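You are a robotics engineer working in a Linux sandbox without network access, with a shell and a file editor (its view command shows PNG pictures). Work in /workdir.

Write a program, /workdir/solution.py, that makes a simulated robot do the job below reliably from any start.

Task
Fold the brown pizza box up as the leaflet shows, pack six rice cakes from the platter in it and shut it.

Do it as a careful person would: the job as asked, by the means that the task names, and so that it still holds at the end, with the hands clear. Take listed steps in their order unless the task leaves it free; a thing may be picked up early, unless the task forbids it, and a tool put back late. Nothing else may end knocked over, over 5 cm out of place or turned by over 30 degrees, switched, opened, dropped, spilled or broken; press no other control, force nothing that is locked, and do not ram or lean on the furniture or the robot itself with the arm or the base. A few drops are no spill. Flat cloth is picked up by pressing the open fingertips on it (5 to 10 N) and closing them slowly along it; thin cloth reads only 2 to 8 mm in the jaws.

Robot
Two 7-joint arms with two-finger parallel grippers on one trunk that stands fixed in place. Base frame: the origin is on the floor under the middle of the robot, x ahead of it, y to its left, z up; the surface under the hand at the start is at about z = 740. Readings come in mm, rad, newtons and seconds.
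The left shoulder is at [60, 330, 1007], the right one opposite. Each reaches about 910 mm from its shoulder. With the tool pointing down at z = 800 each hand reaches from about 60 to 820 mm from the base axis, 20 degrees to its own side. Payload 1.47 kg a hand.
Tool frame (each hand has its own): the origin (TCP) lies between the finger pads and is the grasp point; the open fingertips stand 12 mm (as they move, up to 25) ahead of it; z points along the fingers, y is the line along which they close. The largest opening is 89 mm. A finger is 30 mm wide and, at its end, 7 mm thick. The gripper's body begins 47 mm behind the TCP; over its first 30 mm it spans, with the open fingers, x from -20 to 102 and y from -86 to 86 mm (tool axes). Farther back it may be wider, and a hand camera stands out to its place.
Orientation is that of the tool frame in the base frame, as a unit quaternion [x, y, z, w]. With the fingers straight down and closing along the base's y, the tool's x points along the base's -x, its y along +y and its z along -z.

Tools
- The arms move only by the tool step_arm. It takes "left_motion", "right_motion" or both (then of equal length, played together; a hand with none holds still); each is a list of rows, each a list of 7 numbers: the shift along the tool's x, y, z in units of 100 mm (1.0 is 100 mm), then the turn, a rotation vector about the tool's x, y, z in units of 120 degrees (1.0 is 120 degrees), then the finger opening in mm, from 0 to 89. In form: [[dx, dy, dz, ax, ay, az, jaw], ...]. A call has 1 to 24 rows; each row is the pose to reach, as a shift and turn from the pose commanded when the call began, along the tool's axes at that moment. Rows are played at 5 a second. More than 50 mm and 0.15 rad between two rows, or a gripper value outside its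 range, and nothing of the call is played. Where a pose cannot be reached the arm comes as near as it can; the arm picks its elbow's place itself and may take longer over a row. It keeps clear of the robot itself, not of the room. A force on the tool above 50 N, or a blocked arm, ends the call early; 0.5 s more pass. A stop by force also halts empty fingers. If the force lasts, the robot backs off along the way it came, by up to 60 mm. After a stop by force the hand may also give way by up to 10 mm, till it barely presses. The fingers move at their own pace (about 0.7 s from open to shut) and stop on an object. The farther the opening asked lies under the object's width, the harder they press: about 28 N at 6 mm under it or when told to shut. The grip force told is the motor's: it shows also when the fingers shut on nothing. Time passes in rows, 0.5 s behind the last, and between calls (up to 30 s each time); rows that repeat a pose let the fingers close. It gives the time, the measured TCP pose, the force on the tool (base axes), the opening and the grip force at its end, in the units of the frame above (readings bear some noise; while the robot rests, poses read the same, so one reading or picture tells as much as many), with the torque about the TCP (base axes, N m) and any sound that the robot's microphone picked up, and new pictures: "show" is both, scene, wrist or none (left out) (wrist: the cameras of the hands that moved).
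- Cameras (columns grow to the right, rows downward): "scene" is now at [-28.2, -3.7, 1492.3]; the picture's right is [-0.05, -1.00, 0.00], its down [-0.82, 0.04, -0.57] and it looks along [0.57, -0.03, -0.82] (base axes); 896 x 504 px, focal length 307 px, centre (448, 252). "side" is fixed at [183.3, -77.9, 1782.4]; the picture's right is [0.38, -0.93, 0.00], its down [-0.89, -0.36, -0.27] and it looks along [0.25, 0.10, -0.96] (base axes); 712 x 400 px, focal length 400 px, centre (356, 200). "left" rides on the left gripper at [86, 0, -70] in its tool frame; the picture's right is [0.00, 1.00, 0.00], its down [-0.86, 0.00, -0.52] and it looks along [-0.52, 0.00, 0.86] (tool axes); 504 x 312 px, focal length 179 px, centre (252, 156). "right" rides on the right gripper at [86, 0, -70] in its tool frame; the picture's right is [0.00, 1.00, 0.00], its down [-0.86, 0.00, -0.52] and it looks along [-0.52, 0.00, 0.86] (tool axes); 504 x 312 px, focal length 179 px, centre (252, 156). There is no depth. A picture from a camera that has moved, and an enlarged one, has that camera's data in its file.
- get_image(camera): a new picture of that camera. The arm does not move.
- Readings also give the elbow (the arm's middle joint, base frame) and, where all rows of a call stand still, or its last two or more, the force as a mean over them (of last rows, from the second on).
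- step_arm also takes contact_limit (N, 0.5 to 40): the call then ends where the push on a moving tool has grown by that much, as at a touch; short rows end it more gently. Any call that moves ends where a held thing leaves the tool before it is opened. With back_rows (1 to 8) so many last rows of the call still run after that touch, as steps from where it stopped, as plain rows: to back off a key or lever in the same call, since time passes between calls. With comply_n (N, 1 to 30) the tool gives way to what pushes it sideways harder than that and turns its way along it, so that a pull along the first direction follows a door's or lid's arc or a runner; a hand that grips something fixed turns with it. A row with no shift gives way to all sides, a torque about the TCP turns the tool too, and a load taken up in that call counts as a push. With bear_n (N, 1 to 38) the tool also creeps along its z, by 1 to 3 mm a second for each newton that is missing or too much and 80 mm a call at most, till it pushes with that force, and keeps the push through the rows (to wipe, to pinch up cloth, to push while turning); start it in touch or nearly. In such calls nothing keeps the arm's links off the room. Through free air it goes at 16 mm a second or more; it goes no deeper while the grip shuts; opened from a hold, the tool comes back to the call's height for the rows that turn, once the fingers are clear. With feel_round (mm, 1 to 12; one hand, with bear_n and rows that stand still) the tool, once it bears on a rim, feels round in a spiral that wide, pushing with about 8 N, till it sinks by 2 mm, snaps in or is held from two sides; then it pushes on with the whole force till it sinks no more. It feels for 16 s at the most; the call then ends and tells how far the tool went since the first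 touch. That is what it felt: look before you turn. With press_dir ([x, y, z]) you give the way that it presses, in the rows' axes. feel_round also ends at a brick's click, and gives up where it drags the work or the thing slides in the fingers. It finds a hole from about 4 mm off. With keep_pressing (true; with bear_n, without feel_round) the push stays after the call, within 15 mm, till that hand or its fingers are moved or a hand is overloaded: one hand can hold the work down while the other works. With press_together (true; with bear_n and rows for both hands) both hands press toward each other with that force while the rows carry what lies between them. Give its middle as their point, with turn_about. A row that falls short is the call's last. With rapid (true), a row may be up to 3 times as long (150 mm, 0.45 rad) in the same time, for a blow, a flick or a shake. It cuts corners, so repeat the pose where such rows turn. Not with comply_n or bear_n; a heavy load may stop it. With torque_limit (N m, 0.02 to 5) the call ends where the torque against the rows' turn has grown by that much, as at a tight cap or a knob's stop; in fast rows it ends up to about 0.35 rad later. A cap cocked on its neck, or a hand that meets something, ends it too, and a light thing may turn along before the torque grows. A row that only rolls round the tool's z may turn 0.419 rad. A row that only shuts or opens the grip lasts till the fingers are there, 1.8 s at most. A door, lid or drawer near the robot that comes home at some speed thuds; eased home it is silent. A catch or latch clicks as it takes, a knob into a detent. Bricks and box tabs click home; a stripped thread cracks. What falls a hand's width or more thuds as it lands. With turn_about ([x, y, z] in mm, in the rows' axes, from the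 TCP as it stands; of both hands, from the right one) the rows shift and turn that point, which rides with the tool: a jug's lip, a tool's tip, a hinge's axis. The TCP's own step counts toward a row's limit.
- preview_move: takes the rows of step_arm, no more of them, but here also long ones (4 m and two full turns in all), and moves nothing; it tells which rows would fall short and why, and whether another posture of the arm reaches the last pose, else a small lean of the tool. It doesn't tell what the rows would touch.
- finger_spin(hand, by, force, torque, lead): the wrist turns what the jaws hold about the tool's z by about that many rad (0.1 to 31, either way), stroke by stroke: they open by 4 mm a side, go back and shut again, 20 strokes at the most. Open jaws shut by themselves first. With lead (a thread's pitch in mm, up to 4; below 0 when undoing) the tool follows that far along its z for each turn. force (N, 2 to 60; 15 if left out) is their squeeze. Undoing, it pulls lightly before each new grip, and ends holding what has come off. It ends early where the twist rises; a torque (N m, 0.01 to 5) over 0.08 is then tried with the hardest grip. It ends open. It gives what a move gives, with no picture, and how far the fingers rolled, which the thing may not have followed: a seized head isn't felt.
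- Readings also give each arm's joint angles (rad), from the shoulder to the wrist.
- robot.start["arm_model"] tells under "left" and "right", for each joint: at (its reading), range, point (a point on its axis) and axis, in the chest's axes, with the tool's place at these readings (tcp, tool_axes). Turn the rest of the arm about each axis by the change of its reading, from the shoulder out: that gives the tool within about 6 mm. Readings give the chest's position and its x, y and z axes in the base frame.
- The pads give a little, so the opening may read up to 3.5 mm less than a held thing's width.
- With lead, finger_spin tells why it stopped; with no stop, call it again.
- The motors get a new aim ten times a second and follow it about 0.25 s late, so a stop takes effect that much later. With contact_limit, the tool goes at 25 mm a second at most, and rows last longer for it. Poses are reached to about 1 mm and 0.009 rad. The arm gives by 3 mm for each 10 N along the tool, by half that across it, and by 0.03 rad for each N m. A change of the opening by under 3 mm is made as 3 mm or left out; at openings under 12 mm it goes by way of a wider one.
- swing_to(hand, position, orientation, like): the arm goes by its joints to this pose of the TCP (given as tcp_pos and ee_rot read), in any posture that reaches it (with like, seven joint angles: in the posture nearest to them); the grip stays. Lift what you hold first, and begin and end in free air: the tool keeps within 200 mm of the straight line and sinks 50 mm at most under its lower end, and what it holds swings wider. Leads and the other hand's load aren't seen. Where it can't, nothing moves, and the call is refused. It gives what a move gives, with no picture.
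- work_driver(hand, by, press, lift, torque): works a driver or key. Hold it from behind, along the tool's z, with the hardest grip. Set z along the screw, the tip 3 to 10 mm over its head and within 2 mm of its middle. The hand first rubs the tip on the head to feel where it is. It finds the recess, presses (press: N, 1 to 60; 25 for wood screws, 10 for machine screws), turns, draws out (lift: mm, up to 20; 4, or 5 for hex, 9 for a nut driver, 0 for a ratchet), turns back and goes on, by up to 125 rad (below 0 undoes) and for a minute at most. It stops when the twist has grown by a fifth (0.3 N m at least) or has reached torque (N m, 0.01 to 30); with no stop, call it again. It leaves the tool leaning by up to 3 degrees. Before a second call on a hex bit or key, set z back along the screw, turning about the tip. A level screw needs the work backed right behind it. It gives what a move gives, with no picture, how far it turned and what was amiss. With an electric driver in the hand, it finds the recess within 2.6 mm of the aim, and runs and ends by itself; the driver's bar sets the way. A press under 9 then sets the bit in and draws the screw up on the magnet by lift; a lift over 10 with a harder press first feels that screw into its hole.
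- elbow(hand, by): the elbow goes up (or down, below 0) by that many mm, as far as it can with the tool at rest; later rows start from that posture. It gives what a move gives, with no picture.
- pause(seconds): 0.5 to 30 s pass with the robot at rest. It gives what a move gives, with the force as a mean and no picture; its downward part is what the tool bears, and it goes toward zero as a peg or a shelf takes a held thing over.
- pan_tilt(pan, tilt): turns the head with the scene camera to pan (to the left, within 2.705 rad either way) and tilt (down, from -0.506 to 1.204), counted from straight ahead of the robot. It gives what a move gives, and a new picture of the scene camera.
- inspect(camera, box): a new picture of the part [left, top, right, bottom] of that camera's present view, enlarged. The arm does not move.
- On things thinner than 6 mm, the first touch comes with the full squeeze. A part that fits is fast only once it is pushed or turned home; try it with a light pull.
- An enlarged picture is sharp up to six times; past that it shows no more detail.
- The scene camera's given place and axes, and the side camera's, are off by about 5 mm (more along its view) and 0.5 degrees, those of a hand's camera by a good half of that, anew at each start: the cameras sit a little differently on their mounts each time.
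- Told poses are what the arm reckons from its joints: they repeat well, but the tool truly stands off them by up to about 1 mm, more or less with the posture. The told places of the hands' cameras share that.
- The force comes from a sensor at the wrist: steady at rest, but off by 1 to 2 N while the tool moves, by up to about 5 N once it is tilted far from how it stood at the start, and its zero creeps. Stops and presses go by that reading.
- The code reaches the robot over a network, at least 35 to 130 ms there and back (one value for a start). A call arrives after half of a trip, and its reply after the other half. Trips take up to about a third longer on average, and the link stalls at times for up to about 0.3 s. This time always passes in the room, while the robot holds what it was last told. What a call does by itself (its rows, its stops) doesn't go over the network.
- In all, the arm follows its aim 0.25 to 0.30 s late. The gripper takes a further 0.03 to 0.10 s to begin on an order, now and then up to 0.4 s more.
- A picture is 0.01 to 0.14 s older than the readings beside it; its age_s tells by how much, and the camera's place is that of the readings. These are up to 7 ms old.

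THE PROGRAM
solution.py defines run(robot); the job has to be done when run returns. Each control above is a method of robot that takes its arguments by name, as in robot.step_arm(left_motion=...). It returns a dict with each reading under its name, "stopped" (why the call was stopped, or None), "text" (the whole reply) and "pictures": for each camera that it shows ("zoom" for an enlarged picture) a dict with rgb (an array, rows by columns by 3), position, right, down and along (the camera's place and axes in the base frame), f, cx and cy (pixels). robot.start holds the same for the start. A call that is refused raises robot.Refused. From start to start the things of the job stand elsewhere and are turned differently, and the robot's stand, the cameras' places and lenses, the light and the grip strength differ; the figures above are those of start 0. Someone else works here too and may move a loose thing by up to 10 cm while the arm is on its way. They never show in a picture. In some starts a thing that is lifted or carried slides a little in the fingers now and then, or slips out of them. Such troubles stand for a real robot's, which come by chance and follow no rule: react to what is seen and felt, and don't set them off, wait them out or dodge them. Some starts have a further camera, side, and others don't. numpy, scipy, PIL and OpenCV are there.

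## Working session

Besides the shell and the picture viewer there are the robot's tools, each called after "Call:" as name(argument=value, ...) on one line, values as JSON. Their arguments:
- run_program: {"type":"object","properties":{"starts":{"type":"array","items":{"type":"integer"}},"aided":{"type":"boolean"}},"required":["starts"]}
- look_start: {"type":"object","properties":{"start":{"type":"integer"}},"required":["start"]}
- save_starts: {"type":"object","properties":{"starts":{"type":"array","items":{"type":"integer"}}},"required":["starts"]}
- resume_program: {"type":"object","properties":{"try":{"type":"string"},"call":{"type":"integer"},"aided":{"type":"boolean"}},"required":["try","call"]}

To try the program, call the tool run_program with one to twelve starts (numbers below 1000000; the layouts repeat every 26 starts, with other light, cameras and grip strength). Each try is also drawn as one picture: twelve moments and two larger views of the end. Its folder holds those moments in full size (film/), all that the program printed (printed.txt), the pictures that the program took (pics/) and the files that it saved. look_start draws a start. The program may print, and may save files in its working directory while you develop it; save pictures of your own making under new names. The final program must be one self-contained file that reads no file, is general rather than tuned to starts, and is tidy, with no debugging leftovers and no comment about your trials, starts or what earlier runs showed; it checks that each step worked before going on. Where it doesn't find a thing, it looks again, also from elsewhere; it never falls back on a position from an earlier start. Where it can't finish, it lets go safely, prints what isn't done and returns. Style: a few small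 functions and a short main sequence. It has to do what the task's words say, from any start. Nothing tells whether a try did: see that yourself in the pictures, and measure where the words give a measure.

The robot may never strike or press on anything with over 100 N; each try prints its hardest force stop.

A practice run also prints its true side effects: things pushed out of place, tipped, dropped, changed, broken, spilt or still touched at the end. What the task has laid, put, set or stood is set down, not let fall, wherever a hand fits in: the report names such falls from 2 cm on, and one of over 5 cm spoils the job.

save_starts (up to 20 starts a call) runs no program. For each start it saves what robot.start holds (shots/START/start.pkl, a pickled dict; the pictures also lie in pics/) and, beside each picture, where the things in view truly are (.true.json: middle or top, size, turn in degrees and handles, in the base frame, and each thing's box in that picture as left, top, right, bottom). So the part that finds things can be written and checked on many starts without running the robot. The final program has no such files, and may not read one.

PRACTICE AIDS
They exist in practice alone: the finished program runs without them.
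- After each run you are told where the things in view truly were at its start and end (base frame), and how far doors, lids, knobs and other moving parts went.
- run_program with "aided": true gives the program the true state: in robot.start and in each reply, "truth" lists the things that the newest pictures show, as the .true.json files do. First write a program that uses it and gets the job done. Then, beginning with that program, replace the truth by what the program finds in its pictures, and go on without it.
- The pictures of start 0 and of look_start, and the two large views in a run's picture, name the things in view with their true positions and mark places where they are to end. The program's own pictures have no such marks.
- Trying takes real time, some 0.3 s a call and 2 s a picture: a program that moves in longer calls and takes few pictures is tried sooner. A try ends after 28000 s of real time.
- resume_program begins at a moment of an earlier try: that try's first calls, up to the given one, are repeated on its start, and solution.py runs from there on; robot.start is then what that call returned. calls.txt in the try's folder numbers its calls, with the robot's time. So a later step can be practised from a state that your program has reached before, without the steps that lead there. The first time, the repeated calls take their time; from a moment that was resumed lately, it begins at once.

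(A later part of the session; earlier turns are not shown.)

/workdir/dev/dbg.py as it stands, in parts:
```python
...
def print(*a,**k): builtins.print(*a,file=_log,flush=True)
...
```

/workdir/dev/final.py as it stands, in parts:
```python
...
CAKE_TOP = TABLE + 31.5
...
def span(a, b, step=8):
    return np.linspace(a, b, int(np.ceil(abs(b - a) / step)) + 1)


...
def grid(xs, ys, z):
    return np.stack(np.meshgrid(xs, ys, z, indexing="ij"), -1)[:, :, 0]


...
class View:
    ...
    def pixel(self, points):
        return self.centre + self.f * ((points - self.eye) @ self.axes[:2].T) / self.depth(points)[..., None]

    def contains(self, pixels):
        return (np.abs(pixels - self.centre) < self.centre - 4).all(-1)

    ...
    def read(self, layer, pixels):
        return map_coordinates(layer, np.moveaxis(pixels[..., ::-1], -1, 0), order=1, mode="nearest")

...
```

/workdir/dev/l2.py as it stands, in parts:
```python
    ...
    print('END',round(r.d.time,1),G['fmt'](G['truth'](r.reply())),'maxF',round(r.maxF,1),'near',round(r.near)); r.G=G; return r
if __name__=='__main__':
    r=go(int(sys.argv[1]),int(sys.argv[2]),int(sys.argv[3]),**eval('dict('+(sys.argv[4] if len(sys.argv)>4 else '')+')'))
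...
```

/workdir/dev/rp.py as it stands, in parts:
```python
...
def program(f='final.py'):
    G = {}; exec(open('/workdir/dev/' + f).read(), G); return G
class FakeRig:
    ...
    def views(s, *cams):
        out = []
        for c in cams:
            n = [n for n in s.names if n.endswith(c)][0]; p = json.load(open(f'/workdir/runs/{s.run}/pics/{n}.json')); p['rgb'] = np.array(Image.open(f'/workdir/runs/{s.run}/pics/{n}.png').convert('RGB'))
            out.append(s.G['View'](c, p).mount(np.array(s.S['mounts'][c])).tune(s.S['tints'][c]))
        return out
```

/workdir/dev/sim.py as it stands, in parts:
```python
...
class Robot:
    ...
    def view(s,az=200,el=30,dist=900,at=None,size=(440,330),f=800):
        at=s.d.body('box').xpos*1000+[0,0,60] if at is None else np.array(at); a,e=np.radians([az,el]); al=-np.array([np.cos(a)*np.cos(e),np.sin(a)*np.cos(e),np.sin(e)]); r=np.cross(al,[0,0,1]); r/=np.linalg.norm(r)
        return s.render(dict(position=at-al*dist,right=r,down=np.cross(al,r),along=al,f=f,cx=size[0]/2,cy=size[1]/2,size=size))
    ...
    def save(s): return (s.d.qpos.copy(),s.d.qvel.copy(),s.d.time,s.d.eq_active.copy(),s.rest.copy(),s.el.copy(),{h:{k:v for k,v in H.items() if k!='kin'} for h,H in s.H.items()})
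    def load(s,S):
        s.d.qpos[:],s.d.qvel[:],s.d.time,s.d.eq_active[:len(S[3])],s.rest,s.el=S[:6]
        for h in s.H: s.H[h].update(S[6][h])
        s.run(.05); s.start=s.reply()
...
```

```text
truly, parts that move: brown pizza box left side turns from 90 (shut) to 0 (open) degrees: 0 at the start, 0 to 146.9 on the way, 88.9 at the end; brown pizza box left front ear turns from 90 (shut) to 0 (open) degrees: -0 at the start, -28.1 to 169.6 on the way, 89.6 at the end; brown pizza box left back ear turns from 90 (shut) to 0 (open) degrees: 0 at the start, -28 to 169 on the way, 88.6 at the end; brown pizza box front wall turns from 90 (shut) to 0 (open) degrees: -0 at the start, -0 to 90.7 on the way, 89.5 at the end; brown pizza box back wall turns from 90 (shut) to 0 (open) degrees: -0 at the start, -0.1 to 90.5 on the way, 87.5 at the end; brown pizza box wall top turns from 90 (shut) to 0 (open) degrees: -0 at the start, -0 to 98.3 on the way, 84.7 at the end; brown pizza box inner wall turns from 90 (shut) to 0 (open) degrees: 0 at the start, 0 to 109.3 on the way, 95.7 at the end; brown pizza box lid turns from 90 (shut) to 0 (open) degrees: 0 at the start, -1.8 to 92.5 on the way, 92.4 at the end

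start 251: the program ran to its end; ended at 564 s after 322 calls; force stops 0; side effects: none; picture: runs/035_start251/film.png
truly, at the start (base frame, mm): brown pizza box middle [550.0, 66.0, 741.0], turned 0.0 degrees; rice cake middle [475.0, -292.0, 758.0], turned -87.0 degrees; brown pizza box inside top [550.0, 68.0, 743.0], turned 0.0 degrees; rice cake middle [625.0, -292.0, 758.0], turned -89.0 degrees; rice cake middle [550.0, -218.0, 758.0], turned -94.0 degrees; rice cake middle [625.0, -218.0, 758.0], turned -89.0 degrees; rice cake middle [550.0, -292.0, 758.0], turned -94.0 degrees; rice cake middle [475.0, -218.0, 758.0], turned -87.0 degrees; brown pizza box left side middle [438.0, 66.0, 741.0], turned to 0.0 degrees (shut 90.0, open 0.0); brown pizza box left back ear middle [439.0, 183.0, 741.0], turned to 0.0 degrees (shut 90.0, open 0.0); brown pizza box back wall middle [550.0, 183.0, 741.0], turned to -0.0 degrees (shut 90.0, open 0.0); brown pizza box left front ear middle [438.0, -51.0, 741.0], turned to -0.0 degrees (shut 90.0, open 0.0); brown pizza box front wall middle [550.0, -50.0, 741.0], turned to -0.0 degrees (shut 90.0, open 0.0); brown pizza box left lid wing middle [448.0, 298.0, 741.0], turned to 0.0 degrees (shut 90.0, open 0.0); platter middle [550.0, -255.0, 746.0], turned -90.0 degrees; brown pizza box wall top middle [550.0, -79.0, 741.0], turned to -0.0 degrees (shut 90.0, open 0.0)
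truly, at the end (base frame, mm): brown pizza box middle [452.0, -29.0, 741.0], turned 0.0 degrees; rice cake middle [406.0, 10.0, 757.0], turned -90.0 degrees; brown pizza box inside top [452.0, -27.0, 743.0], turned 0.0 degrees; rice cake middle [404.0, -60.0, 757.0], turned -89.0 degrees; rice cake middle [453.0, 10.0, 757.0], turned -90.0 degrees; rice cake middle [453.0, -59.0, 757.0], turned -90.0 degrees; rice cake middle [502.0, 11.0, 757.0], turned -90.0 degrees; rice cake middle [502.0, -59.0, 757.0], turned -90.0 degrees; brown pizza box wall top middle [453.0, -117.0, 792.0], turned to 85.9 degrees (shut 90.0, open 0.0); brown pizza box lid flap middle [453.0, -109.0, 771.0], turned to 85.9 degrees (shut 90.0, open 0.0); brown pizza box front wall middle [453.0, -120.0, 767.0], turned to 89.5 degrees (shut 90.0, open 0.0); brown pizza box inner wall middle [453.0, -114.0, 767.0], turned to 94.6 degrees (shut 90.0, open 0.0); brown pizza box right front ear middle [510.0, -117.0, 767.0], turned to 89.6 degrees (shut 90.0, open 0.0); brown pizza box left front ear middle [395.0, -117.0, 767.0], turned to 89.6 degrees (shut 90.0, open 0.0); brown pizza box lid middle [452.0, -21.0, 792.0], turned to 92.5 degrees (shut 90.0, open 0.0); brown pizza box right lid wing middle [533.0, -25.0, 772.0], turned to 93.7 degrees (shut 90.0, open 0.0)
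truly, parts that move: brown pizza box left side turns from 90 (shut) to 0 (open) degrees: 0 at the start, 0 to 146.6 on the way, 88.8 at the end; brown pizza box left back ear turns from 90 (shut) to 0 (open) degrees: 0 at the start, -27.9 to 171.8 on the way, 89.4 at the end; brown pizza box back wall turns from 90 (shut) to 0 (open) degrees: -0 at the start, -0.1 to 90.5 on the way, 87.5 at the end; brown pizza box left front ear turns from 90 (shut) to 0 (open) degrees: -0 at the start, -27.9 to 171.2 on the way, 89.6 at the end; brown pizza box front wall turns from 90 (shut) to 0 (open) degrees: -0 at the start, -0 to 90.6 on the way, 89.5 at the end; brown pizza box left lid wing turns from 90 (shut) to 0 (open) degrees: 0 at the start, 0 to 171.9 on the way, 94.1 at the end; brown pizza box wall top turns from 90 (shut) to 0 (open) degrees: -0 at the start, -0 to 98.2 on the way, 85.9 at the end; brown pizza box lid turns from 90 (shut) to 0 (open) degrees: 0 at the start, -1.7 to 92.5 on the way, 92.5 at the end

start 253: the program ran to its end; ended at 527 s after 313 calls; force stops 0; side effects: none; picture: runs/035_start253/film.png
truly, at the start (base frame, mm): brown pizza box middle [600.0, 116.0, 741.0], turned 0.0 degrees; rice cake middle [600.0, -242.0, 758.0], turned -94.0 degrees; brown pizza box inside top [600.0, 118.0, 743.0], turned 0.0 degrees; rice cake middle [675.0, -168.0, 758.0], turned -89.0 degrees; rice cake middle [525.0, -168.0, 758.0], turned -87.0 degrees; rice cake middle [675.0, -242.0, 758.0], turned -89.0 degrees; rice cake middle [600.0, -168.0, 758.0], turned -94.0 degrees; rice cake middle [525.0, -242.0, 758.0], turned -87.0 degrees; platter middle [600.0, -205.0, 746.0], turned -90.0 degrees; brown pizza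 box left side middle [488.0, 116.0, 741.0], turned to 0.0 degrees (shut 90.0, open 0.0); brown pizza box left back ear middle [489.0, 233.0, 741.0], turned to 0.0 degrees (shut 90.0, open 0.0); brown pizza box inner wall middle [600.0, -57.0, 741.0], turned to 0.0 degrees (shut 90.0, open 0.0); brown pizza box left front ear middle [488.0, -1.0, 741.0], turned to -0.0 degrees (shut 90.0, open 0.0); steel cup middle [380.0, -620.0, 779.0], turned 0.0 degrees; brown pizza box wall top middle [600.0, -29.0, 741.0], turned to -0.0 degrees (shut 90.0, open 0.0); rice bowl middle [520.0, -650.0, 768.0], turned 0.0 degrees
truly, at the end (base frame, mm): brown pizza box middle [502.0, -4.0, 741.0], turned 0.0 degrees; rice cake middle [453.0, 35.0, 757.0], turned -90.0 degrees; brown pizza box inside top [502.0, -2.0, 743.0], turned 0.0 degrees; rice cake middle [453.0, -34.0, 757.0], turned -90.0 degrees; rice cake middle [502.0, 36.0, 757.0], turned -90.0 degrees; rice cake middle [502.0, -35.0, 757.0], turned -90.0 degrees; rice cake middle [550.0, 36.0, 757.0], turned -90.0 degrees; rice cake middle [551.0, -34.0, 757.0], turned -90.0 degrees; brown pizza box wall top middle [502.0, -93.0, 792.0], turned to 84.4 degrees (shut 90.0, open 0.0); brown pizza box lid flap middle [502.0, -85.0, 771.0], turned to 85.9 degrees (shut 90.0, open 0.0); brown pizza box front wall middle [502.0, -96.0, 767.0], turned to 89.5 degrees (shut 90.0, open 0.0); brown pizza box inner wall middle [502.0, -89.0, 768.0], turned to 96.1 degrees (shut 90.0, open 0.0); brown pizza box right front ear middle [560.0, -93.0, 767.0], turned to 89.6 degrees (shut 90.0, open 0.0); brown pizza box left front ear middle [444.0, -93.0, 767.0], turned to 89.6 degrees (shut 90.0, open 0.0); brown pizza box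 lid middle [502.0, 3.0, 792.0], turned to 92.4 degrees (shut 90.0, open 0.0); brown pizza box right lid wing middle [583.0, 0.0, 772.0], turned to 91.4 degrees (shut 90.0, open 0.0)
truly, parts that move: brown pizza box left side turns from 90 (shut) to 0 (open) degrees: 0 at the start, 0 to 146.6 on the way, 88.9 at the end; brown pizza box left back ear turns from 90 (shut) to 0 (open) degrees: 0 at the start, -27.9 to 171.6 on the way, 91.9 at the end; brown pizza box inner wall turns from 90 (shut) to 0 (open) degrees: 0 at the start, -0.4 to 110.4 on the way, 96.1 at the end; brown pizza box left front ear turns from 90 (shut) to 0 (open) degrees: -0 at the start, -27.9 to 170.3 on the way, 89.6 at the end; brown pizza box wall top turns from 90 (shut) to 0 (open) degrees: -0 at the start, -0 to 98.3 on the way, 84.4 at the end; brown pizza box lid turns from 90 (shut) to 0 (open) degrees: 0 at the start, -1.6 to 92.5 on the way, 92.4 at the end; brown pizza box back wall turns from 90 (shut) to 0 (open) degrees: -0 at the start, -0.1 to 90.5 on the way, 87.5 at the end; brown pizza box right lid wing turns from 90 (shut) to 0 (open) degrees: 0 at the start, 0 to 166.8 on the way, 91.4 at the end

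start 257: the program ran to its end; ended at 597 s after 346 calls; force stops 0; side effects: none; picture: runs/035_start257/film.png
truly, at the start (base frame, mm): brown pizza box middle [500.0, 116.0, 741.0], turned 0.0 degrees; rice cake middle [500.0, -242.0, 758.0], turned -94.0 degrees; brown pizza box inside top [500.0, 118.0, 743.0], turned 0.0 degrees; rice cake middle [425.0, -242.0, 758.0], turned -87.0 degrees; rice cake middle [575.0, -168.0, 758.0], turned -89.0 degrees; rice cake middle [575.0, -242.0, 758.0], turned -89.0 degrees; rice cake middle [425.0, -168.0, 758.0], turned -87.0 degrees; rice cake middle [500.0, -168.0, 758.0], turned -94.0 degrees; brown pizza box front wall middle [500.0, 0.0, 741.0], turned to -0.0 degrees (shut 90.0, open 0.0); brown pizza box left side middle [388.0, 116.0, 741.0], turned to 0.0 degrees (shut 90.0, open 0.0); brown pizza box right side middle [612.0, 116.0, 741.0], turned to 0.0 degrees (shut 90.0, open 0.0); brown pizza box wall top middle [500.0, -29.0, 741.0], turned to -0.0 degrees (shut 90.0, open 0.0); brown pizza box back wall middle [500.0, 233.0, 741.0], turned to -0.0 degrees (shut 90.0, open 0.0); platter middle [500.0, -205.0, 746.0], turned -90.0 degrees; brown pizza box left front ear middle [388.0, -1.0, 741.0], turned to -0.0 degrees (shut 90.0, open 0.0); brown pizza box right front ear middle [612.0, -1.0, 741.0], turned to -0.0 degrees (shut 90.0, open 0.0)
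truly, at the end (base frame, mm): brown pizza box middle [401.0, -6.0, 741.0], turned 0.0 degrees; rice cake middle [353.0, 32.0, 757.0], turned -90.0 degrees; brown pizza box inside top [401.0, -5.0, 743.0], turned 0.0 degrees; rice cake middle [353.0, -37.0, 757.0], turned -90.0 degrees; rice cake middle [401.0, 32.0, 757.0], turned -90.0 degrees; rice cake middle [403.0, -37.0, 757.0], turned -90.0 degrees; rice cake middle [451.0, 32.0, 757.0], turned -90.0 degrees; rice cake middle [451.0, -37.0, 757.0], turned -90.0 degrees; brown pizza box wall top middle [402.0, -95.0, 792.0], turned to 87.2 degrees (shut 90.0, open 0.0); brown pizza box lid flap middle [402.0, -88.0, 771.0], turned to 88.7 degrees (shut 90.0, open 0.0); brown pizza box front wall middle [402.0, -98.0, 767.0], turned to 89.5 degrees (shut 90.0, open 0.0); brown pizza box inner wall middle [402.0, -92.0, 767.0], turned to 93.3 degrees (shut 90.0, open 0.0); brown pizza box right front ear middle [459.0, -95.0, 767.0], turned to 89.6 degrees (shut 90.0, open 0.0); brown pizza box left front ear middle [344.0, -95.0, 767.0], turned to 89.6 degrees (shut 90.0, open 0.0); brown pizza box lid middle [401.0, -1.0, 791.0], turned to 90.1 degrees (shut 90.0, open 0.0); brown pizza box right lid wing middle [482.0, -4.0, 772.0], turned to 94.2 degrees (shut 90.0, open 0.0)
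truly, parts that move: brown pizza box front wall turns from 90 (shut) to 0 (open) degrees: -0 at the start, -0 to 90.7 on the way, 89.5 at the end; brown pizza box left side turns from 90 (shut) to 0 (open) degrees: 0 at the start, 0 to 146.4 on the way, 88.8 at the end; brown pizza box right side turns from 90 (shut) to 0 (open) degrees: 0 at the start, 0 to 146.8 on the way, 88.8 at the end; brown pizza box wall top turns from 90 (shut) to 0 (open) degrees: -0 at the start, -0 to 98.1 on the way, 87.2 at the end; brown pizza box back wall turns from 90 (shut) to 0 (open) degrees: -0 at the start, -0.1 to 90.5 on the way, 89.9 at the end; brown pizza box left front ear turns from 90 (shut) to 0 (open) degrees: -0 at the start, -27.9 to 169.8 on the way, 89.6 at the end; brown pizza box right front ear turns from 90 (shut) to 0 (open) degrees: -0 at the start, -27.9 to 169.8 on the way, 89.6 at the end; brown pizza box lid turns from 90 (shut) to 0 (open) degrees: 0 at the start, -1.7 to 90.1 on the way, 90.1 at the end
```

```bash
cd /workdir; for s in runs/035_start*; do echo "$s: $(grep -c 'LET GO' $s/log.txt) letgo, $(grep -c 'FAILED' $s/log.txt) failed, $(grep -c SEARCHED $s/log.txt) searched, $(grep -c REFUSED $s/log.txt) refused; $(cat $s/printed.txt | head -3)"; done; grep -n -B6 -A12 "LET GO" runs/035_start234/log.txt | cut -c1-330
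```

```text
runs/035_start210: 0 letgo, 0 failed, 0 searched, 0 refused; 
runs/035_start222: 0 letgo, 0 failed, 0 searched, 0 refused; 
runs/035_start234: 1 letgo, 1 failed, 0 searched, 0 refused; 
runs/035_start237: 0 letgo, 0 failed, 0 searched, 0 refused; 
runs/035_start239: 0 letgo, 0 failed, 0 searched, 0 refused; 
runs/035_start241: 0 letgo, 0 failed, 0 searched, 0 refused; 
runs/035_start243: 0 letgo, 0 failed, 0 searched, 0 refused; 
runs/035_start245: 0 letgo, 0 failed, 1 searched, 0 refused; 
runs/035_start249: 0 letgo, 0 failed, 0 searched, 0 refused; 
runs/035_start251: 0 letgo, 0 failed, 1 searched, 0 refused; 
runs/035_start253: 0 letgo, 0 failed, 0 searched, 0 refused; 
runs/035_start257: 0 letgo, 0 failed, 0 searched, 0 refused; 
6-  look #17 t=28.1 cpu=1.2 x=351 y=117 yaw=-0.5 sh [0.92 0.87 0.66]  | err [-1.1  0.2 -0.5] | true 
7-== 2 start the far side wall #17 t=28.1
8-    bear left [-3.9  1.7 19.4]
9-  look #30 t=50.0 cpu=2.2 x=363 y=115 yaw=1.1 Fwall=13 sh [0.91 0.81 0.65]  | err [-0.8 -1.   0.1] | true 
10-== 3 fold the near side wall #30 t=50.0
11-   #33 t=56.5 stopped in row 1 (left hand): the force on the tool passed its limit at 50 N (the readings are from after the  
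12:  LET GO ^^^^^^^^^^^^^^^^^^^^^^^^^^^^^^^^^^^^   File "solution.py", line 468, in go     return self.follow({hand: [within_reach(hand, pose) for pose in way]}, step, limit)            ~~~~~~~~~~~^^^^^^^^^^^^^^^^^^^^^^^^^^^^^^^^^^^^^^^^^^^^^^^^^^^^^^^^^^^^^^^^^   File "solution.py", line 500, in follow     raise Trouble(stopped
13-  look #40 t=62.8 cpu=5.3 x=363 y=115 yaw=1.2 Nwall=2 sh [0.91 0.77 0.66]  | err [-0.5 -0.5  0.2] | true 
14-  FAILED CHECK fold the near side wall
15-== 3 fold the near side wall #40 t=62.8
16-    bear left [-5.7  2.7 28.9]
17-  look #45 t=72.4 cpu=0.5 x=364 y=114 yaw=1.2 sh [0.77 0.46]  | err [-0.  -0.7  0.2] | true 
18-  look #53 t=93.7 cpu=3.3 x=365 y=114 yaw=1.1 Nwall=88 NFE=-12 NBE=-13 sh [0.76 0.53]  | err [ 0.2 -1.   0.1] | true Nwall=86 NBE=-12 NFE=-12
19-== 4 fold the far side wall #53 t=93.7
20-    bear right [-4.1 -5.  23.9]
21-  look #60 t=104.2 cpu=0.7 x=363 y=116 yaw=0.9 sh [0.81 0.55]  | err [-0.4 -0.3 -0.1] | true 
22-  look #68 t=126.9 cpu=4.3 x=363 y=116 yaw=1.2 Fwall=89 FFE=-12 FBE=-14 sh [0.76 0.55]  | err [-0.2 -0.3  0.2] | true Fwall=86 FFE=-13
23-== 5 fold the far back ear #68 t=126.9
24-    bring x=414 yaw=0.0
```

```bash
cd /workdir && cat runs/035_start245/log.txt | cut -c1-230
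```

```text
== 0 find the box and the cakes #0 t=0
    cakes #8 6 501,-217(0.7,0.6,-0) 426,-217(0.7,0.6,-0) 575,-289(-0.3,2.6,1) 500,-290(-0.3,1.6,1) 575,-216(-0.3,1.6,0) 426,-290(0.7,1.6,1)
   x=501 y=68 yaw=-0.2 edge 302.990984557807 sh [0.89 0.88 1.   0.97 0.94 1.  ] true x=500 y=66 yaw=0.0
== 1 bring the blank to the table's edge #8 t=10.6
    bring x=351 yaw=0.0
  look #17 t=25.1 cpu=0.7 x=354 y=67 yaw=-0.5 sh [0.86 0.92 0.67]  | err [ 0.6  0.5 -0.5] | true 
== 2 start the far side wall #17 t=25.1
    bear left [-2.3  1.  18.4]
  look #30 t=45.5 cpu=2.4 x=367 y=65 yaw=1.3 Fwall=14 sh [0.78 0.94 0.66]  | err [0.8 0.5 0.3] | true 
== 3 fold the near side wall #30 t=45.5
    bear left [-1.3  1.  30.3]
  look #35 t=52.5 cpu=0.4 x=367 y=64 yaw=1.3 sh [0.73 0.42]  | err [0.6 0.5 0.3] | true 
  look #43 t=73.9 cpu=3.7 x=367 y=64 yaw=1.2 Nwall=90 NFE=-17 NBE=-17 sh [0.76 0.47]  | err [0.4 0.5 0.2] | true Nwall=88 NBE=-17 NFE=-17
== 4 fold the far side wall #43 t=73.9
    bear right [-4.2 -2.5 23.1]
  look #49 t=84.2 cpu=0.5 x=366 y=66 yaw=1.2 sh [0.78 0.54]  | err [1.  0.4 0.2] | true 
  look #57 t=105.0 cpu=3.9 x=366 y=67 yaw=1.3 Fwall=86 FFE=-12 FBE=-13 sh [0.77 0.52]  | err [ 0.9  0.5 -0.7] | true Fwall=86 FFE=-12
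== 5 fold the far back ear #57 t=105.0
    bring x=414 yaw=0.0
  look #65 t=121.4 cpu=0.7 x=415 y=65 yaw=-0.3 sh [0.91 0.94 0.9 ]  | err [ 0.9  0.1 -0.3] | true 
    bear right [-3.2 -2.9 19.7]
  look #70 t=126.7 cpu=0.5 x=415 y=65 yaw=-0.2 sh [0.83 0.79]  | err [ 1.   0.3 -0.2] | true 
  look #75 t=137.9 cpu=3.2 x=416 y=66 yaw=-0.2 FBE=91 sh [0.77 0.76]  | err [ 1.5  1.4 -0.2] | true FBE=90
== 6 fold the near back ear #75 t=137.9
  look #80 t=150.4 cpu=2.7 x=417 y=66 yaw=-0.4 NBE=92 sh [0.86 0.61]  | err [ 1.2  1.8 -0.4] | true NBE=90
== 7 fold the far front ear #80 t=150.4
    bear left [-0.9  0.4 22.3]
  look #86 t=161.3 cpu=0.6 x=415 y=64 yaw=-0.6 sh [0.78 0.7 ]  | err [ 1.2  1.1 -0.6] | true 
  look #91 t=172.2 cpu=3.4 x=415 y=65 yaw=-0.8 FFE=91 sh [0.95 0.65]  | err [1.2 1.7 0.2] | true FFE=90
== 8 fold the near front ear #91 t=172.2
  look #96 t=186.6 cpu=2.2 x=414 y=64 yaw=-1.1 NFE=89 sh [0.96 0.49]  | err [ 0.4  1.2 -0.1] | true NFE=90
== 9 raise the front wall #96 t=186.6
    bring x=348 yaw=0.0
  look #105 t=204.6 cpu=0.9 x=349 y=64 yaw=-0.2 sh [0.87 0.92 0.69]  | err [ 0.7  0.6 -0.2] | true 
    bear left [ 3.4 -0.2 22.6]
  look #110 t=210.2 cpu=0.5 x=349 y=64 yaw=-0.1 sh [0.73 0.43]  | err [ 0.8  0.7 -0.1] | true 
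  look #117 t=222.2 cpu=2.5 x=353 y=64 yaw=3.1 FW=45 sh [0.77 0.45]  | err [ 1.1 -0.   0.1] | true 
== 10 crease the front wall's top #117 t=222.2
    bring x=475 yaw=0.0
  look #125 t=238.1 cpu=0.8 x=476 y=65 yaw=-0.3 sh [0.93 0.95 0.86]  | err [ 0.7  0.  -0.3] | true 
    bear left [-0.1  1.8 20.9]
  look #130 t=243.5 cpu=0.6 x=476 y=65 yaw=-0.4 sh [0.94 0.62]  | err [ 0.5  0.4 -0.4] | true 
  look #136 t=255.2 cpu=1.5 x=476 y=66 yaw=-0.5 WT=47 FW=36 sh [0.85 0.72]  | err [ 0.9  0.8 -0.5] | true WT=46 FW=36
== 11 roll the inner wall in #136 t=255.2
   #146 t=279.2 None ['heard: click, click']
  look #156 t=289.6 cpu=4.4 x=475 y=66 yaw=-1.2 FW=90 WT=82 IW=97 sh [0.98 0.99 0.99]  | err [ 1.2  1.  -0.2] | true WT=80 FW=90 IW=99
== 12 seat its tabs #156 t=289.6
== 13 raise the back wall and the lid #156 t=289.6
    bring x=345 y=-30 yaw=2.0
  look #163 t=302.9 cpu=1.0 x=345 y=-28 yaw=1.8 sh [0.8  0.95 0.61]  | err [ 0.4  1.6 -0.2] | true 
    bear right [-2.7 -1.8 25.1]
  look #168 t=308.5 cpu=0.6 x=345 y=-28 yaw=1.7 sh [0.78 0.49]  | err [ 0.1  2.  -0.3] | true 
  look #178 t=328.3 cpu=1.9 x=345 y=-28 yaw=1.6 BW=28 sh [0.77 0.54]  | err [-0.8  1.5 -0.4] | true BW=28
== 14 start the far wing #178 t=328.3
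  look #185 t=342.1 cpu=2.4 x=345 y=-27 yaw=1.7 Fwing=41 sh [0.75 0.57]  | err [-1.2  1.6 -0.3] | true 
== 15 fold the far wing #185 t=342.1
    bear right [ 2.5 -1.4 23.4]
  look #193 t=352.9 cpu=1.0 x=344 y=-28 yaw=1.3 sh [0.59 0.38]  | err [-0.8  1.  -0.7] | true BW=22
  look #200 t=367.4 cpu=3.3 x=344 y=-27 yaw=1.4 Fwing=93 sh [0.62 0.39]  | err [-0.9  1.3 -0.6] | true Fwing=92 BW=22
== 16 fold the near wing #200 t=367.4
  look #208 t=384.4 cpu=3.6 x=345 y=-28 yaw=1.5 Nwing=92 sh [0.64 0.4 ]  | err [ 0.   1.7 -0.5] | true Nwing=95 BW=22
== 17 fold the flap #208 t=384.4
  look #216 t=400.4 cpu=10.2 x=345 y=-28 yaw=1.7 flap=57 sh [0.61 0.42] SEARCHED | err [ 0.4  2.  -0.3] | true flap=54 BW=22
== 18 pack six rice cakes #216 t=400.4
  look #224 t=420.6 cpu=1.1 x=346 y=-27 yaw=1.7 sh [0.8  0.91 0.64]  | err [ 0.9  1.2 -0.3] | true 
    bring x=403 yaw=0.0
  look #231 t=429.2 cpu=1.0 x=404 y=-26 yaw=-0.1 sh [0.7  0.98 0.99]  | err [ 0.8  1.1 -0.1] | true 
    cakes #234 6 575,-218(0.0,0.2,-1) 500,-291(0.0,1.2,1) 426,-218(1.0,0.2,-2) 500,-218(0.0,0.2,-1) 425,-291(0.0,1.2,-1) 575,-292(0.0,0.2,1)
    cakes #236 4 500,-218(0.0,0.2,3) 425,-291(0.0,1.2,0) 426,-217(1.0,1.2,0) 499,-291(-1.0,1.2,1)
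    grip True 41 42.4 3.2
    set True 3.0
    cakes #246 6 575,-218(0.0,0.2,-1) 500,-217(0.0,1.2,-0) 500,-291(0.0,1.2,1) 425,-291(0.0,1.2,-1) 575,-291(0.0,1.2,1) 354,14(0.0,2.2,0)
    cakes #248 2 500,-292(0.0,0.2,0) 500,-218(0.0,0.2,0)
    cakes #250 5 575,-292(0.0,0.2,-3) 576,-218(1.0,0.2,-2) 501,-291(1.0,1.2,4) 426,-291(1.0,1.2,0) 501,-218(1.0,0.2,1)
    grip True 41 42.4 3.7
    set True 3.8
    cakes #260 6 575,-218(0.0,0.2,-0) 501,-217(1.0,1.2,-1) 426,-291(1.0,1.2,-1) 575,-291(0.0,1.2,1) 355,-56(0.0,2.2,-1) 354,14(0.0,2.2,0)
    cakes #262 1 500,-218(0.0,0.2,-1)
    cakes #264 3 575,-217(0.0,1.2,0) 500,-217(0.0,1.2,4) 574,-291(-1.0,1.2,-0)
    grip True 41 42.9 3.5
    set True 3.3
    cakes #274 6 575,-218(0.0,0.2,-1) 426,-291(1.0,1.2,-1) 575,-291(0.0,1.2,1) 406,9(3.0,-1.8,-0) 355,-55(0.0,3.2,-1) 354,14(0.0,2.2,-0)
    cakes #276 0 
    cakes #280 6 575,-218(0.0,0.2,-1) 425,-291(0.0,1.2,-1) 575,-291(0.0,1.2,1) 406,10(3.0,-0.8,-0) 354,14(0.0,2.2,-0) 355,-56(0.0,2.2,-1)
    cakes #282 2 575,-290(0.0,2.2,1) 525,-230(5.0,3.2,2)
    cakes #284 2 575,-291(0.0,1.2,-2) 486,-241(1.0,1.2,3)
    cakes #286 1 486,-241(1.0,1.2,1)
    grip True 41 42.4 3.3
    set True 3.3
    cakes #296 6 426,-291(1.0,1.2,-1) 453,9(2.0,-2.8,1) 575,-291(0.0,1.2,1) 406,9(3.0,-1.8,-0) 355,-55(0.0,3.2,-1) 354,14(0.0,2.2,-0)
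    cakes #298 0 
    cakes #302 6 426,-291(1.0,1.2,-1) 453,10(2.0,-1.8,1) 575,-291(0.0,1.2,1) 406,10(3.0,-0.8,-1) 355,-56(0.0,2.2,-1) 354,14(0.0,2.2,-0)
    cakes #304 1 575,-291(0.0,1.2,0)
    grip True 41 42.4 3.3
    set True 3.6
    cakes #314 6 425,-291(0.0,1.2,-1) 453,10(2.0,-1.8,1) 406,9(3.0,-1.8,-0) 455,-60(2.0,-1.8,-2) 355,-55(0.0,3.2,-1) 354,14(0.0,2.2,-0)
    cakes #316 0 
    cakes #320 6 426,-291(1.0,1.2,-0) 453,10(2.0,-1.8,1) 406,10(3.0,-0.8,-0) 455,-59(2.0,-0.8,-1) 355,-56(0.0,2.2,-1) 354,14(0.0,2.2,0)
    cakes #322 1 424,-290(-1.0,2.2,-1)
    grip True 38 38.5 4.4
    set True 4.1
    cakes #334 6 453,10(2.0,-1.8,0) 406,10(3.0,-0.8,-0) 455,-60(2.0,-1.8,-1) 355,-56(0.0,2.2,-1) 354,14(0.0,2.2,0) 403,-56(0.0,3.2,-0)
    cakes #337 6 455,-60(2.0,-1.8,2) 405,-60(2.0,-0.8,-1) 357,9(3.0,-2.8,0) 403,13(0.0,2.2,-1) 355,-56(0.0,2.2,-1) 451,13(0.0,1.2,0)
  look #341 t=567.9 cpu=1.0 x=404 y=-26 yaw=-0.1 sh [0.74 0.98 0.98]  | err [ 0.8  0.9 -0.1] | true 
    cakes #343 6 357,-57(1.8,0.9,0) 454,-58(0.8,-0.1,-0) 404,-58(0.8,0.9,-0) 452,12(0.8,-0.1,1) 356,12(1.8,-0.1,2) 404,12(0.8,0.9,1)
== 19 shut the lid #343 t=567.9
    tuck right [ 0.5 -0.1  1.1] [0.2 0.3 0.5]
  look #353 t=590.1 cpu=0.8 x=404 y=-29 yaw=-0.4 sh [0.93 0.8 ]  | err [ 0.9  0.  -0.4] | true 
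    tuck left [0.  0.4 0.6] [ 0.   0.3 -0.1]
    tuck right [0.1 1.6 1.6] [-0.3 -2.   0. ]
    tuck right [ 0.4 -0.2  1.3] [0.2 0.3 0.1]
  look #367 t=616.3 cpu=3.6 x=404 y=-29 yaw=-0.4 lid=95 BW=90 sh [0.8  0.93 0.99]  | err [ 0.7 -0.2 -0.4] | true flap=89 lid=90
END 616.3 calls 367
```

```bash
cd /workdir && cat dev/mv.py; python dev/mv.py 035_start234 28 46 l; sed -n 11p runs/035_start234/log.txt; sed -n 30,46p runs/035_start234/calls.txt | cut -c1-250
```

```text
import sys,json,glob,numpy as np
np.set_printoptions(precision=2,suppress=True,linewidth=200)
d=glob.glob(f'/workdir/runs/{sys.argv[1]}*')[0]; a,b=int(sys.argv[2]),int(sys.argv[3]); hs=sys.argv[4] if len(sys.argv)>4 else 'lr'
for l in map(json.loads,open(d+'/moves.jsonl')):
    if a<=l['n']<=b:
        for h in('left','right'):
            if h[0] in hs and (h[0] in l['rows'] or hs!='lr'):
                print(l['n'],l['t'],h[0],l['rows'].get(h[0]),np.round(l[h+'_tcp_pos']),'F',np.round(l[h+'_wrist_force'],1),'w',l[h+'_gripper_width'],'g',l[h+'_grip_force'],'q',np.array(l[h+'_joint angles']),'el',np.round(l[h+'_elbow']),(l['stopped'] or '')[:30])
31 54.4 l 7 [362. 153. 775.] F [-0.1  0.3  0.1] w 0.0 g 21.6 q [ 2.01 -0.27 -1.73  2.74  1.13  0.39 -0.79] el [ 144.  387. 1287.] 
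32 55.6 l 3 [362. 154. 764.] F [-1.7 -1.1 12.6] w 0.0 g 21.6 q [ 2.09 -0.35 -1.81  2.74  1.11  0.32 -0.81] el [ 160.  403. 1278.] 
33 56.5 l 1 [362. 154. 764.] F [-1.5  1.4  5.9] w 1.3 g 2.1 q [ 2.08 -0.35 -1.81  2.74  1.11  0.32 -0.81] el [ 160.  403. 1278.] stopped in row 1 (left hand): 
34 57.7 l 3 [362. 185. 803.] F [0.1 0.3 0.2] w 0.0 g 0.1 q [ 1.36 -0.27 -1.21  2.79  0.89  0.5  -0.64] el [  95.  400. 1294.] 
35 60.4 l 6 [376. 245. 961.] F [0.  0.  0.1] w 0.0 g 0.0 q [ 0.55 -0.55 -0.33  2.55 -0.04  1.07  0.3 ] el [ -25.  402. 1283.] 
36 61.6 l None [376. 245. 961.] F [0.  0.1 0.1] w 0.0 g 0.0 q [ 0.55 -0.55 -0.33  2.55 -0.04  1.07  0.3 ] el [ -25.  402. 1283.] 
37 62.8 l None [376. 245. 961.] F [0.1 0.1 0. ] w 0.0 g 0.1 q [ 0.55 -0.55 -0.33  2.55 -0.04  1.07  0.3 ] el [ -25.  402. 1283.] 
41 70.4 l 7 [364. 155. 774.] F [-0.1  0.4  0.1] w 0.0 g 0.0 q [ 1.43  0.13 -1.14  2.7   1.42  0.73 -0.95] el [ 116.  277. 1295.] 
42 71.6 l 3 [363. 156. 764.] F [-2.3  2.1 17.8] w 0.5 g 0.9 q [ 1.42  0.22 -1.13  2.69  1.5   0.81 -1.02] el [ 120.  252. 1288.] 
43 72.4 l 1 [363. 156. 764.] F [-5.8  3.1 29. ] w 0.5 g 0.3 q [ 1.41  0.23 -1.13  2.69  1.5   0.81 -1.02] el [ 121.  251. 1288.] 
46 75.5 l None [363. 156. 764.] F [-4.6  3.1 28.6] w 0.5 g 0.4 q [ 1.41  0.23 -1.13  2.69  1.5   0.81 -1.02] el [ 121.  251. 1288.] 
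   #33 t=56.5 stopped in row 1 (left hand): the force on the tool passed its limit at 50 N (the readings are from after the  
30 50.2 s get_image
31 54.4 s step_arm
32 55.6 s step_arm
33 56.5 s step_arm
34 57.7 s step_arm
35 60.4 s step_arm
36 61.6 s step_arm
37 62.8 s step_arm
38 62.9 s get_image
39 62.9 s get_image
40 63.0 s get_image
41 70.4 s step_arm
42 71.6 s step_arm
43 72.4 s step_arm
44 72.5 s get_image
45 72.5 s get_image
46 75.5 s step_arm
```

```bash
cd /workdir && for s in runs/035_start* runs/027_start*; do echo "$s $(grep -E 'cakes #[0-9]+ 0' $s/log.txt | tr -d '\n')"; done; ls runs/035_start245/pics | grep right | sed -n '60,140p' | tr '\n' ' '
```

```text
runs/035_start210 
runs/035_start222 
runs/035_start234 
runs/035_start237 
runs/035_start239 
runs/035_start241 
runs/035_start243 
runs/035_start245     cakes #276 0     cakes #298 0     cakes #316 0 
runs/035_start249 
runs/035_start251 
runs/035_start253 
runs/035_start257 
runs/027_start135 
runs/027_start137 
runs/027_start139 
runs/027_start141 
runs/027_start142 
runs/027_start146     cakes #289 0     cakes #295 0 
runs/027_start147 
runs/027_start150 
runs/027_start151 
runs/027_start153 
runs/027_start154 
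runs/027_start156 
298_right.png 301_right.json 301_right.png 304_right.json 304_right.png 307_right.json 307_right.png 309_right.json 309_right.png 311_right.json 311_right.png 320_right.json 320_right.png 323_right.json 323_right.png 326_right.json 326_right.png 329_right.json 329_right.png 338_right.json 338_right.png 341_right.json 341_right.png 344_right.json 344_right.png 347_right.json 347_right.png 358_right.json 358_right.png 361_right.json 361_right.png 365_right.json 365_right.png 367_right.json 367_right.png 377_right.json 377_right.png 391_right.json 391_right.png 
```

```bash
cd /workdir && python - <<'EOF'
import json,glob,re,numpy as np
np.set_printoptions(precision=2,suppress=True,linewidth=200)
for d in sorted(glob.glob('runs/035_start*')+glob.glob('runs/027_start*')):
    st=[json.loads(l) for l in open(d+'/states.jsonl')]
    mv=[json.loads(l) for l in open(d+'/moves.jsonl')]
    a=[s for s in st if s['i']==3][0]['n']
    ms=[m for m in mv if m['n']>a and 'l' in m['rows']][:4]
    pre=[m for m in mv if m['n']<=a and 'l' in m['rows']][-1]
    print(d[5:],'hover',np.array(pre['left_joint angles'])[:3],'q',np.array(ms[1]['left_joint angles']),np.round(ms[1]['left_tcp_pos']),[round(m['left_wrist_force'][2]) for m in ms])
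    for m in ms:
        if m['stopped']: print(m['stopped'])
EOF
```

```text
027_start135 hover [ 2.16  0.38 -2.13] q [ 2.38 -0.51 -2.16  2.46  0.73  0.34 -0.53] [461. 154. 764.] [0, 13, 24, 0]
027_start137 hover [-0.44 -0.64  0.53] q [-0.24  0.11  0.55  2.7   1.4   0.56 -0.97] [364. 152. 764.] [0, 12, 27, 0]
027_start139 hover [-0.39 -0.63  0.5 ] q [-0.15  0.1   0.44  2.7   1.38  0.58 -0.97] [362. 153. 764.] [1, 12, 30, 0]
027_start141 hover [-0.22 -0.56  0.49] q [ 0.05  0.15  0.43  2.64  1.54  0.49 -0.94] [364. 100. 764.] [0, 10, 28, 0]
027_start142 hover [ 1.19 -0.05 -1.05] q [ 0.87  0.56 -0.76  2.19  1.41  1.02 -0.85] [516. 153. 764.] [0, 9, 22, 0]
027_start146 hover [ 0.98 -0.48 -0.46] q [ 2.48 -0.63 -1.85  2.61  1.21 -0.04 -0.73] [364.  53. 764.] [1, 14, 29, 0]
027_start147 hover [ 0.94 -0.41 -0.58] q [ 1.45  0.46 -1.08  2.52  1.62  0.96 -0.91] [406. 102. 764.] [0, 11, 26, 0]
027_start150 hover [ 0.75 -0.35 -0.42] q [ 1.05  0.29 -0.66  2.5   1.51  0.75 -0.89] [412. 101. 764.] [0, 8, 26, 0]
027_start151 hover [ 0.98 -0.5  -0.46] q [ 2.44 -0.68 -1.82  2.65  1.01 -0.1  -0.56] [360.  52. 764.] [0, 10, 28, 0]
027_start153 hover [-0.44 -0.65  0.54] q [-0.25  0.11  0.55  2.7   1.39  0.56 -0.97] [363. 153. 764.] [0, 13, 28, 0]
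027_start154 hover [ 1.22 -0.72 -0.76] q [ 2.13 -0.7  -1.96  2.81 -0.24 -0.04  0.33] [361. 103. 764.] [-2, 9, 29, -1]
027_start156 hover [ 0.61 -0.61 -0.39] q [ 2.   -0.46 -1.75  2.77  0.94  0.22 -0.69] [361. 155. 764.] [0, 11, 34, 0]
035_start210 hover [ 1.32 -0.07 -1.18] q [ 0.9   0.58 -0.8   2.19  1.42  1.04 -0.86] [514. 154. 765.] [-1, 7, 21, 0]
035_start222 hover [ 1.28 -0.42 -1.04] q [ 2.13 -0.74 -2.02  2.5  -0.03  0.25  0.02] [462. 154. 764.] [0, 10, 26, 0]
035_start234 hover [ 0.6  -0.59 -0.38] q [ 2.09 -0.35 -1.81  2.74  1.11  0.32 -0.81] [362. 154. 764.] [0, 13, 6, 0]
stopped in row 1 (left hand): the force on the tool passed its limit at 50 N (the readings are from after the stop); the commanded pose is now the measured one
035_start237 hover [ 1.29 -0.43 -1.04] q [ 2.12 -0.76 -2.02  2.51 -0.07  0.24  0.05] [460. 152. 764.] [0, 10, 26, 0]
035_start239 hover [ 2.13  0.39 -2.12] q [ 2.37 -0.51 -2.17  2.46  0.69  0.35 -0.51] [461. 157. 764.] [0, 11, 27, 0]
035_start241 hover [-0.39 -0.62  0.48] q [-0.14  0.11  0.43  2.69  1.38  0.58 -0.97] [365. 153. 764.] [0, 10, 28, -1]
035_start243 hover [-0.43 -0.64  0.53] q [-0.2   0.1   0.5   2.7   1.39  0.57 -0.98] [363. 154. 764.] [0, 11, 28, 0]
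035_start245 hover [ 1.23 -0.71 -0.78] q [ 2.12 -0.71 -1.95  2.79 -0.22 -0.01  0.29] [366. 104. 764.] [1, 11, 31, 0]
035_start249 hover [ 2.11  0.4  -2.09] q [ 2.34 -0.55 -2.14  2.45  0.62  0.33 -0.45] [466. 153. 764.] [1, 10, 27, 0]
035_start251 hover [ 0.78 -0.37 -0.45] q [ 1.11  0.3  -0.73  2.51  1.53  0.77 -0.91] [409. 102. 764.] [-2, 6, 26, -1]
035_start253 hover [ 2.1   0.4  -2.08] q [ 2.34 -0.53 -2.15  2.46  0.63  0.34 -0.47] [464. 157. 764.] [-1, 10, 27, 0]
035_start257 hover [-0.45 -0.64  0.53] q [-0.24  0.1   0.54  2.71  1.39  0.57 -0.98] [361. 153. 764.] [0, 11, 30, 0]
```

```bash
cd /workdir/dev && cat looks.py rp.py; python - <<'EOF'
import json,glob,numpy as np
for f in sorted(glob.glob('/workdir/runs/035_start245/pics/*_right.json')):
    j=json.load(open(f)); 
    if j['position'][2]<930: print(f[-16:], np.round(j['position']))
EOF
```

```text
import json,glob,os,numpy as np
from tools import *
def looks(run):
    d=glob.glob(f'/workdir/runs/{run}')[0]; L=[json.loads(l) for l in open(d+'/looks.jsonl')]
    fs=sorted(f for f in glob.glob(d+'/pics/*.png') if not os.path.basename(f).startswith('000')); J=[(f,json.load(open(f[:-3]+'json'))) for f in fs]; i=0
    for l in L:
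        for s in l['shots']:
            while not (J[i][0].endswith(s['cam']+'.png') and np.allclose(J[i][1]['position'],s['position'],atol=.2)): i+=1
            s['file']=J[i][0]; i+=1
    return L
import json, numpy as np
from PIL import Image
np.set_printoptions(precision=2, suppress=True, linewidth=200)
def program(f='final.py'):
    G = {}; exec(open('/workdir/dev/' + f).read(), G); return G
class FakeRig:
    def __init__(s, G, S, run, names, holding=()):
        s.G, s.S, s.run, s.names, s.holding = G, S, run, names, set(holding)
    def views(s, *cams):
        out = []
        for c in cams:
            n = [n for n in s.names if n.endswith(c)][0]; p = json.load(open(f'/workdir/runs/{s.run}/pics/{n}.json')); p['rgb'] = np.array(Image.open(f'/workdir/runs/{s.run}/pics/{n}.png').convert('RGB'))
            out.append(s.G['View'](c, p).mount(np.array(s.S['mounts'][c])).tune(s.S['tints'][c]))
        return out
s/108_right.json [483. -94. 898.]
s/114_right.json [342. -92. 898.]
s/261_right.json [ 512. -216.  897.]
s/273_right.json [ 511. -288.  898.]
s/275_right.json [ 586. -297.  897.]
s/287_right.json [ 513. -288.  898.]
s/289_right.json [ 585. -223.  898.]
s/301_right.json [ 513. -286.  898.]
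s/307_right.json [ 661. -217.  896.]
s/309_right.json [ 610. -223.  898.]
s/311_right.json [ 571. -230.  898.]
s/323_right.json [ 511. -288.  898.]
s/329_right.json [ 661. -288.  897.]
s/341_right.json [ 510. -287.  897.]
s/347_right.json [ 421. -204.  897.]
s/377_right.json [ 403. -279.  900.]
```

```bash
cd /workdir && python - <<'EOF'
from PIL import Image
ims=[Image.open(f'runs/035_start245/pics/{n}_right.png').convert('RGB').resize((756,468),Image.LANCZOS) for n in (261,301,323,347)]
W=Image.new('RGB',(1512,936))
for i,m in enumerate(ims): W.paste(m,(756*(i%2),468*(i//2)))
W.save('my/c245.png')
EOF
```

```text
(no output)
```

View /workdir/my/c245.png

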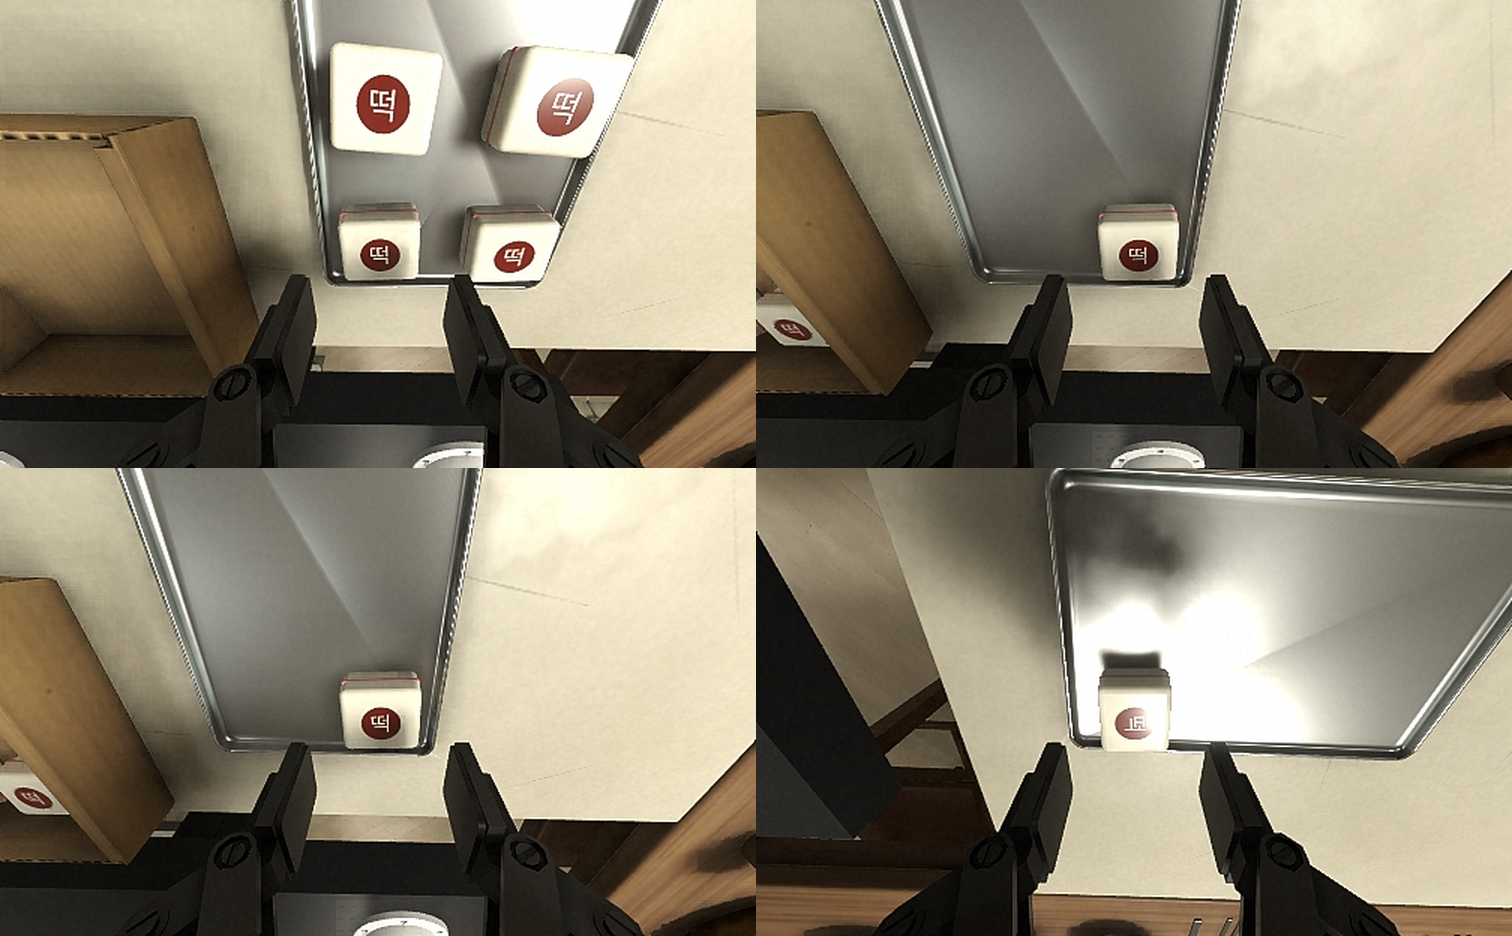

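```bash
cd /workdir/dev && cat > ck2.py <<'EOF'
import json,glob,sys
from rp import *
G=program(); globals().update({k:v for k,v in G.items() if not k.startswith('__')})
def stats(view, c):
    points = grid(c[0] + span(-40, 40, 1), c[1] + span(-40, 40, 1), CAKE_TOP)
    pixels, radius = view.pixel(points), np.hypot(*np.mgrid[-27:28, -27:28])
    red, brown, light, tint = (view.read(layer, pixels) for layer in (view.red, view.brown, view.light, view.tint))
    light = cv2.GaussianBlur(light, (0, 0), 1.5)
    def ring(inner, outer):
        band = (radius >= inner) & (radius < outer)
        return band / band.sum()
    sticker = cv2.filter2D(red, -1, ring(0, 11) - ring(12, 17))
    darkest = cv2.erode(light * view.contains(pixels), np.uint8(ring(14, 17) > 0))
    s=sticker[32:49,32:49]; i,j=np.array(np.unravel_index(s.argmax(),s.shape))+32
    return np.array([sticker[i,j], cv2.filter2D(brown, -1, ring(14, 18))[i,j], darkest[i,j]-np.percentile(view.light, 90), cv2.filter2D(tint, -1, ring(14, 18))[i,j]])
if __name__=='__main__':
    run='035_start245'
    S=[json.loads(l) for l in open(f'/workdir/runs/{run}/states.jsonl')][-1]; print(S['tints'])
    for n,c in ((261,(425,-218)),(261,(425,-292)),(261,(500,-292)),(301,(425,-292)),(323,(425,-292)),(347,(425,-292))):
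        v=FakeRig(G,S,run,[f'{n}_right']).views('right')[0]; print(n,c,stats(v,c))
EOF
python ck2.py; cat ck.py | head -50
```

```text
{'left': 0.5732170343399048, 'right': 0.5561684966087341, 'scene': 0.5593281388282776}
261 (425, -218) [ 0.41  0.   -0.65  0.16]
261 (425, -292) [ 0.46  0.   -0.3   0.07]
261 (500, -292) [ 0.28  0.   -0.03  0.03]
301 (425, -292) [ 0.42  0.   -0.71  0.17]
323 (425, -292) [ 0.42  0.   -0.75  0.17]
347 (425, -292) [0.16 0.   0.05 0.08]
from pv import *
ims=[]
for n in RUNS:
    d=run(n); L=[l for l in d['looks'] if l['tag']=='before']
    if not L: continue
    C=[l for l in d['looks'] if l['tag']=='cake']
    odd={(round(t['centre'][0]-d['looks'][0]['edge']-200),round(t['centre'][1]-d['looks'][0]['true']['y']+321),round(t['centre'][2]),t['yaw']) for l in L+C for t in l['things'] if t['name']=='rice cake' and t['centre'][1]<l['true']['y']-100 and t['centre'][2]<765}
    print(n,[o for o in sorted(odd) if min(abs(o[0]-k) for k in(-75,0,75))>2 or abs(abs(o[1])-37)>2 or abs(o[3]+90)>5])
    if len(ims)<12 and n in('025_start7','025_start10','025_start8','025_start43'):
        im=load(L[0]['files']['right'])['rgb'].copy(); cv2.putText(im,n,(4,16),0,.5,(255,0,255),2); ims.append(im)
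        ims.append(load(C[0]['files']['right'])['rgb']); ims.append(load(C[8]['files']['right'])['rgb'])
grid(ims,3)
```

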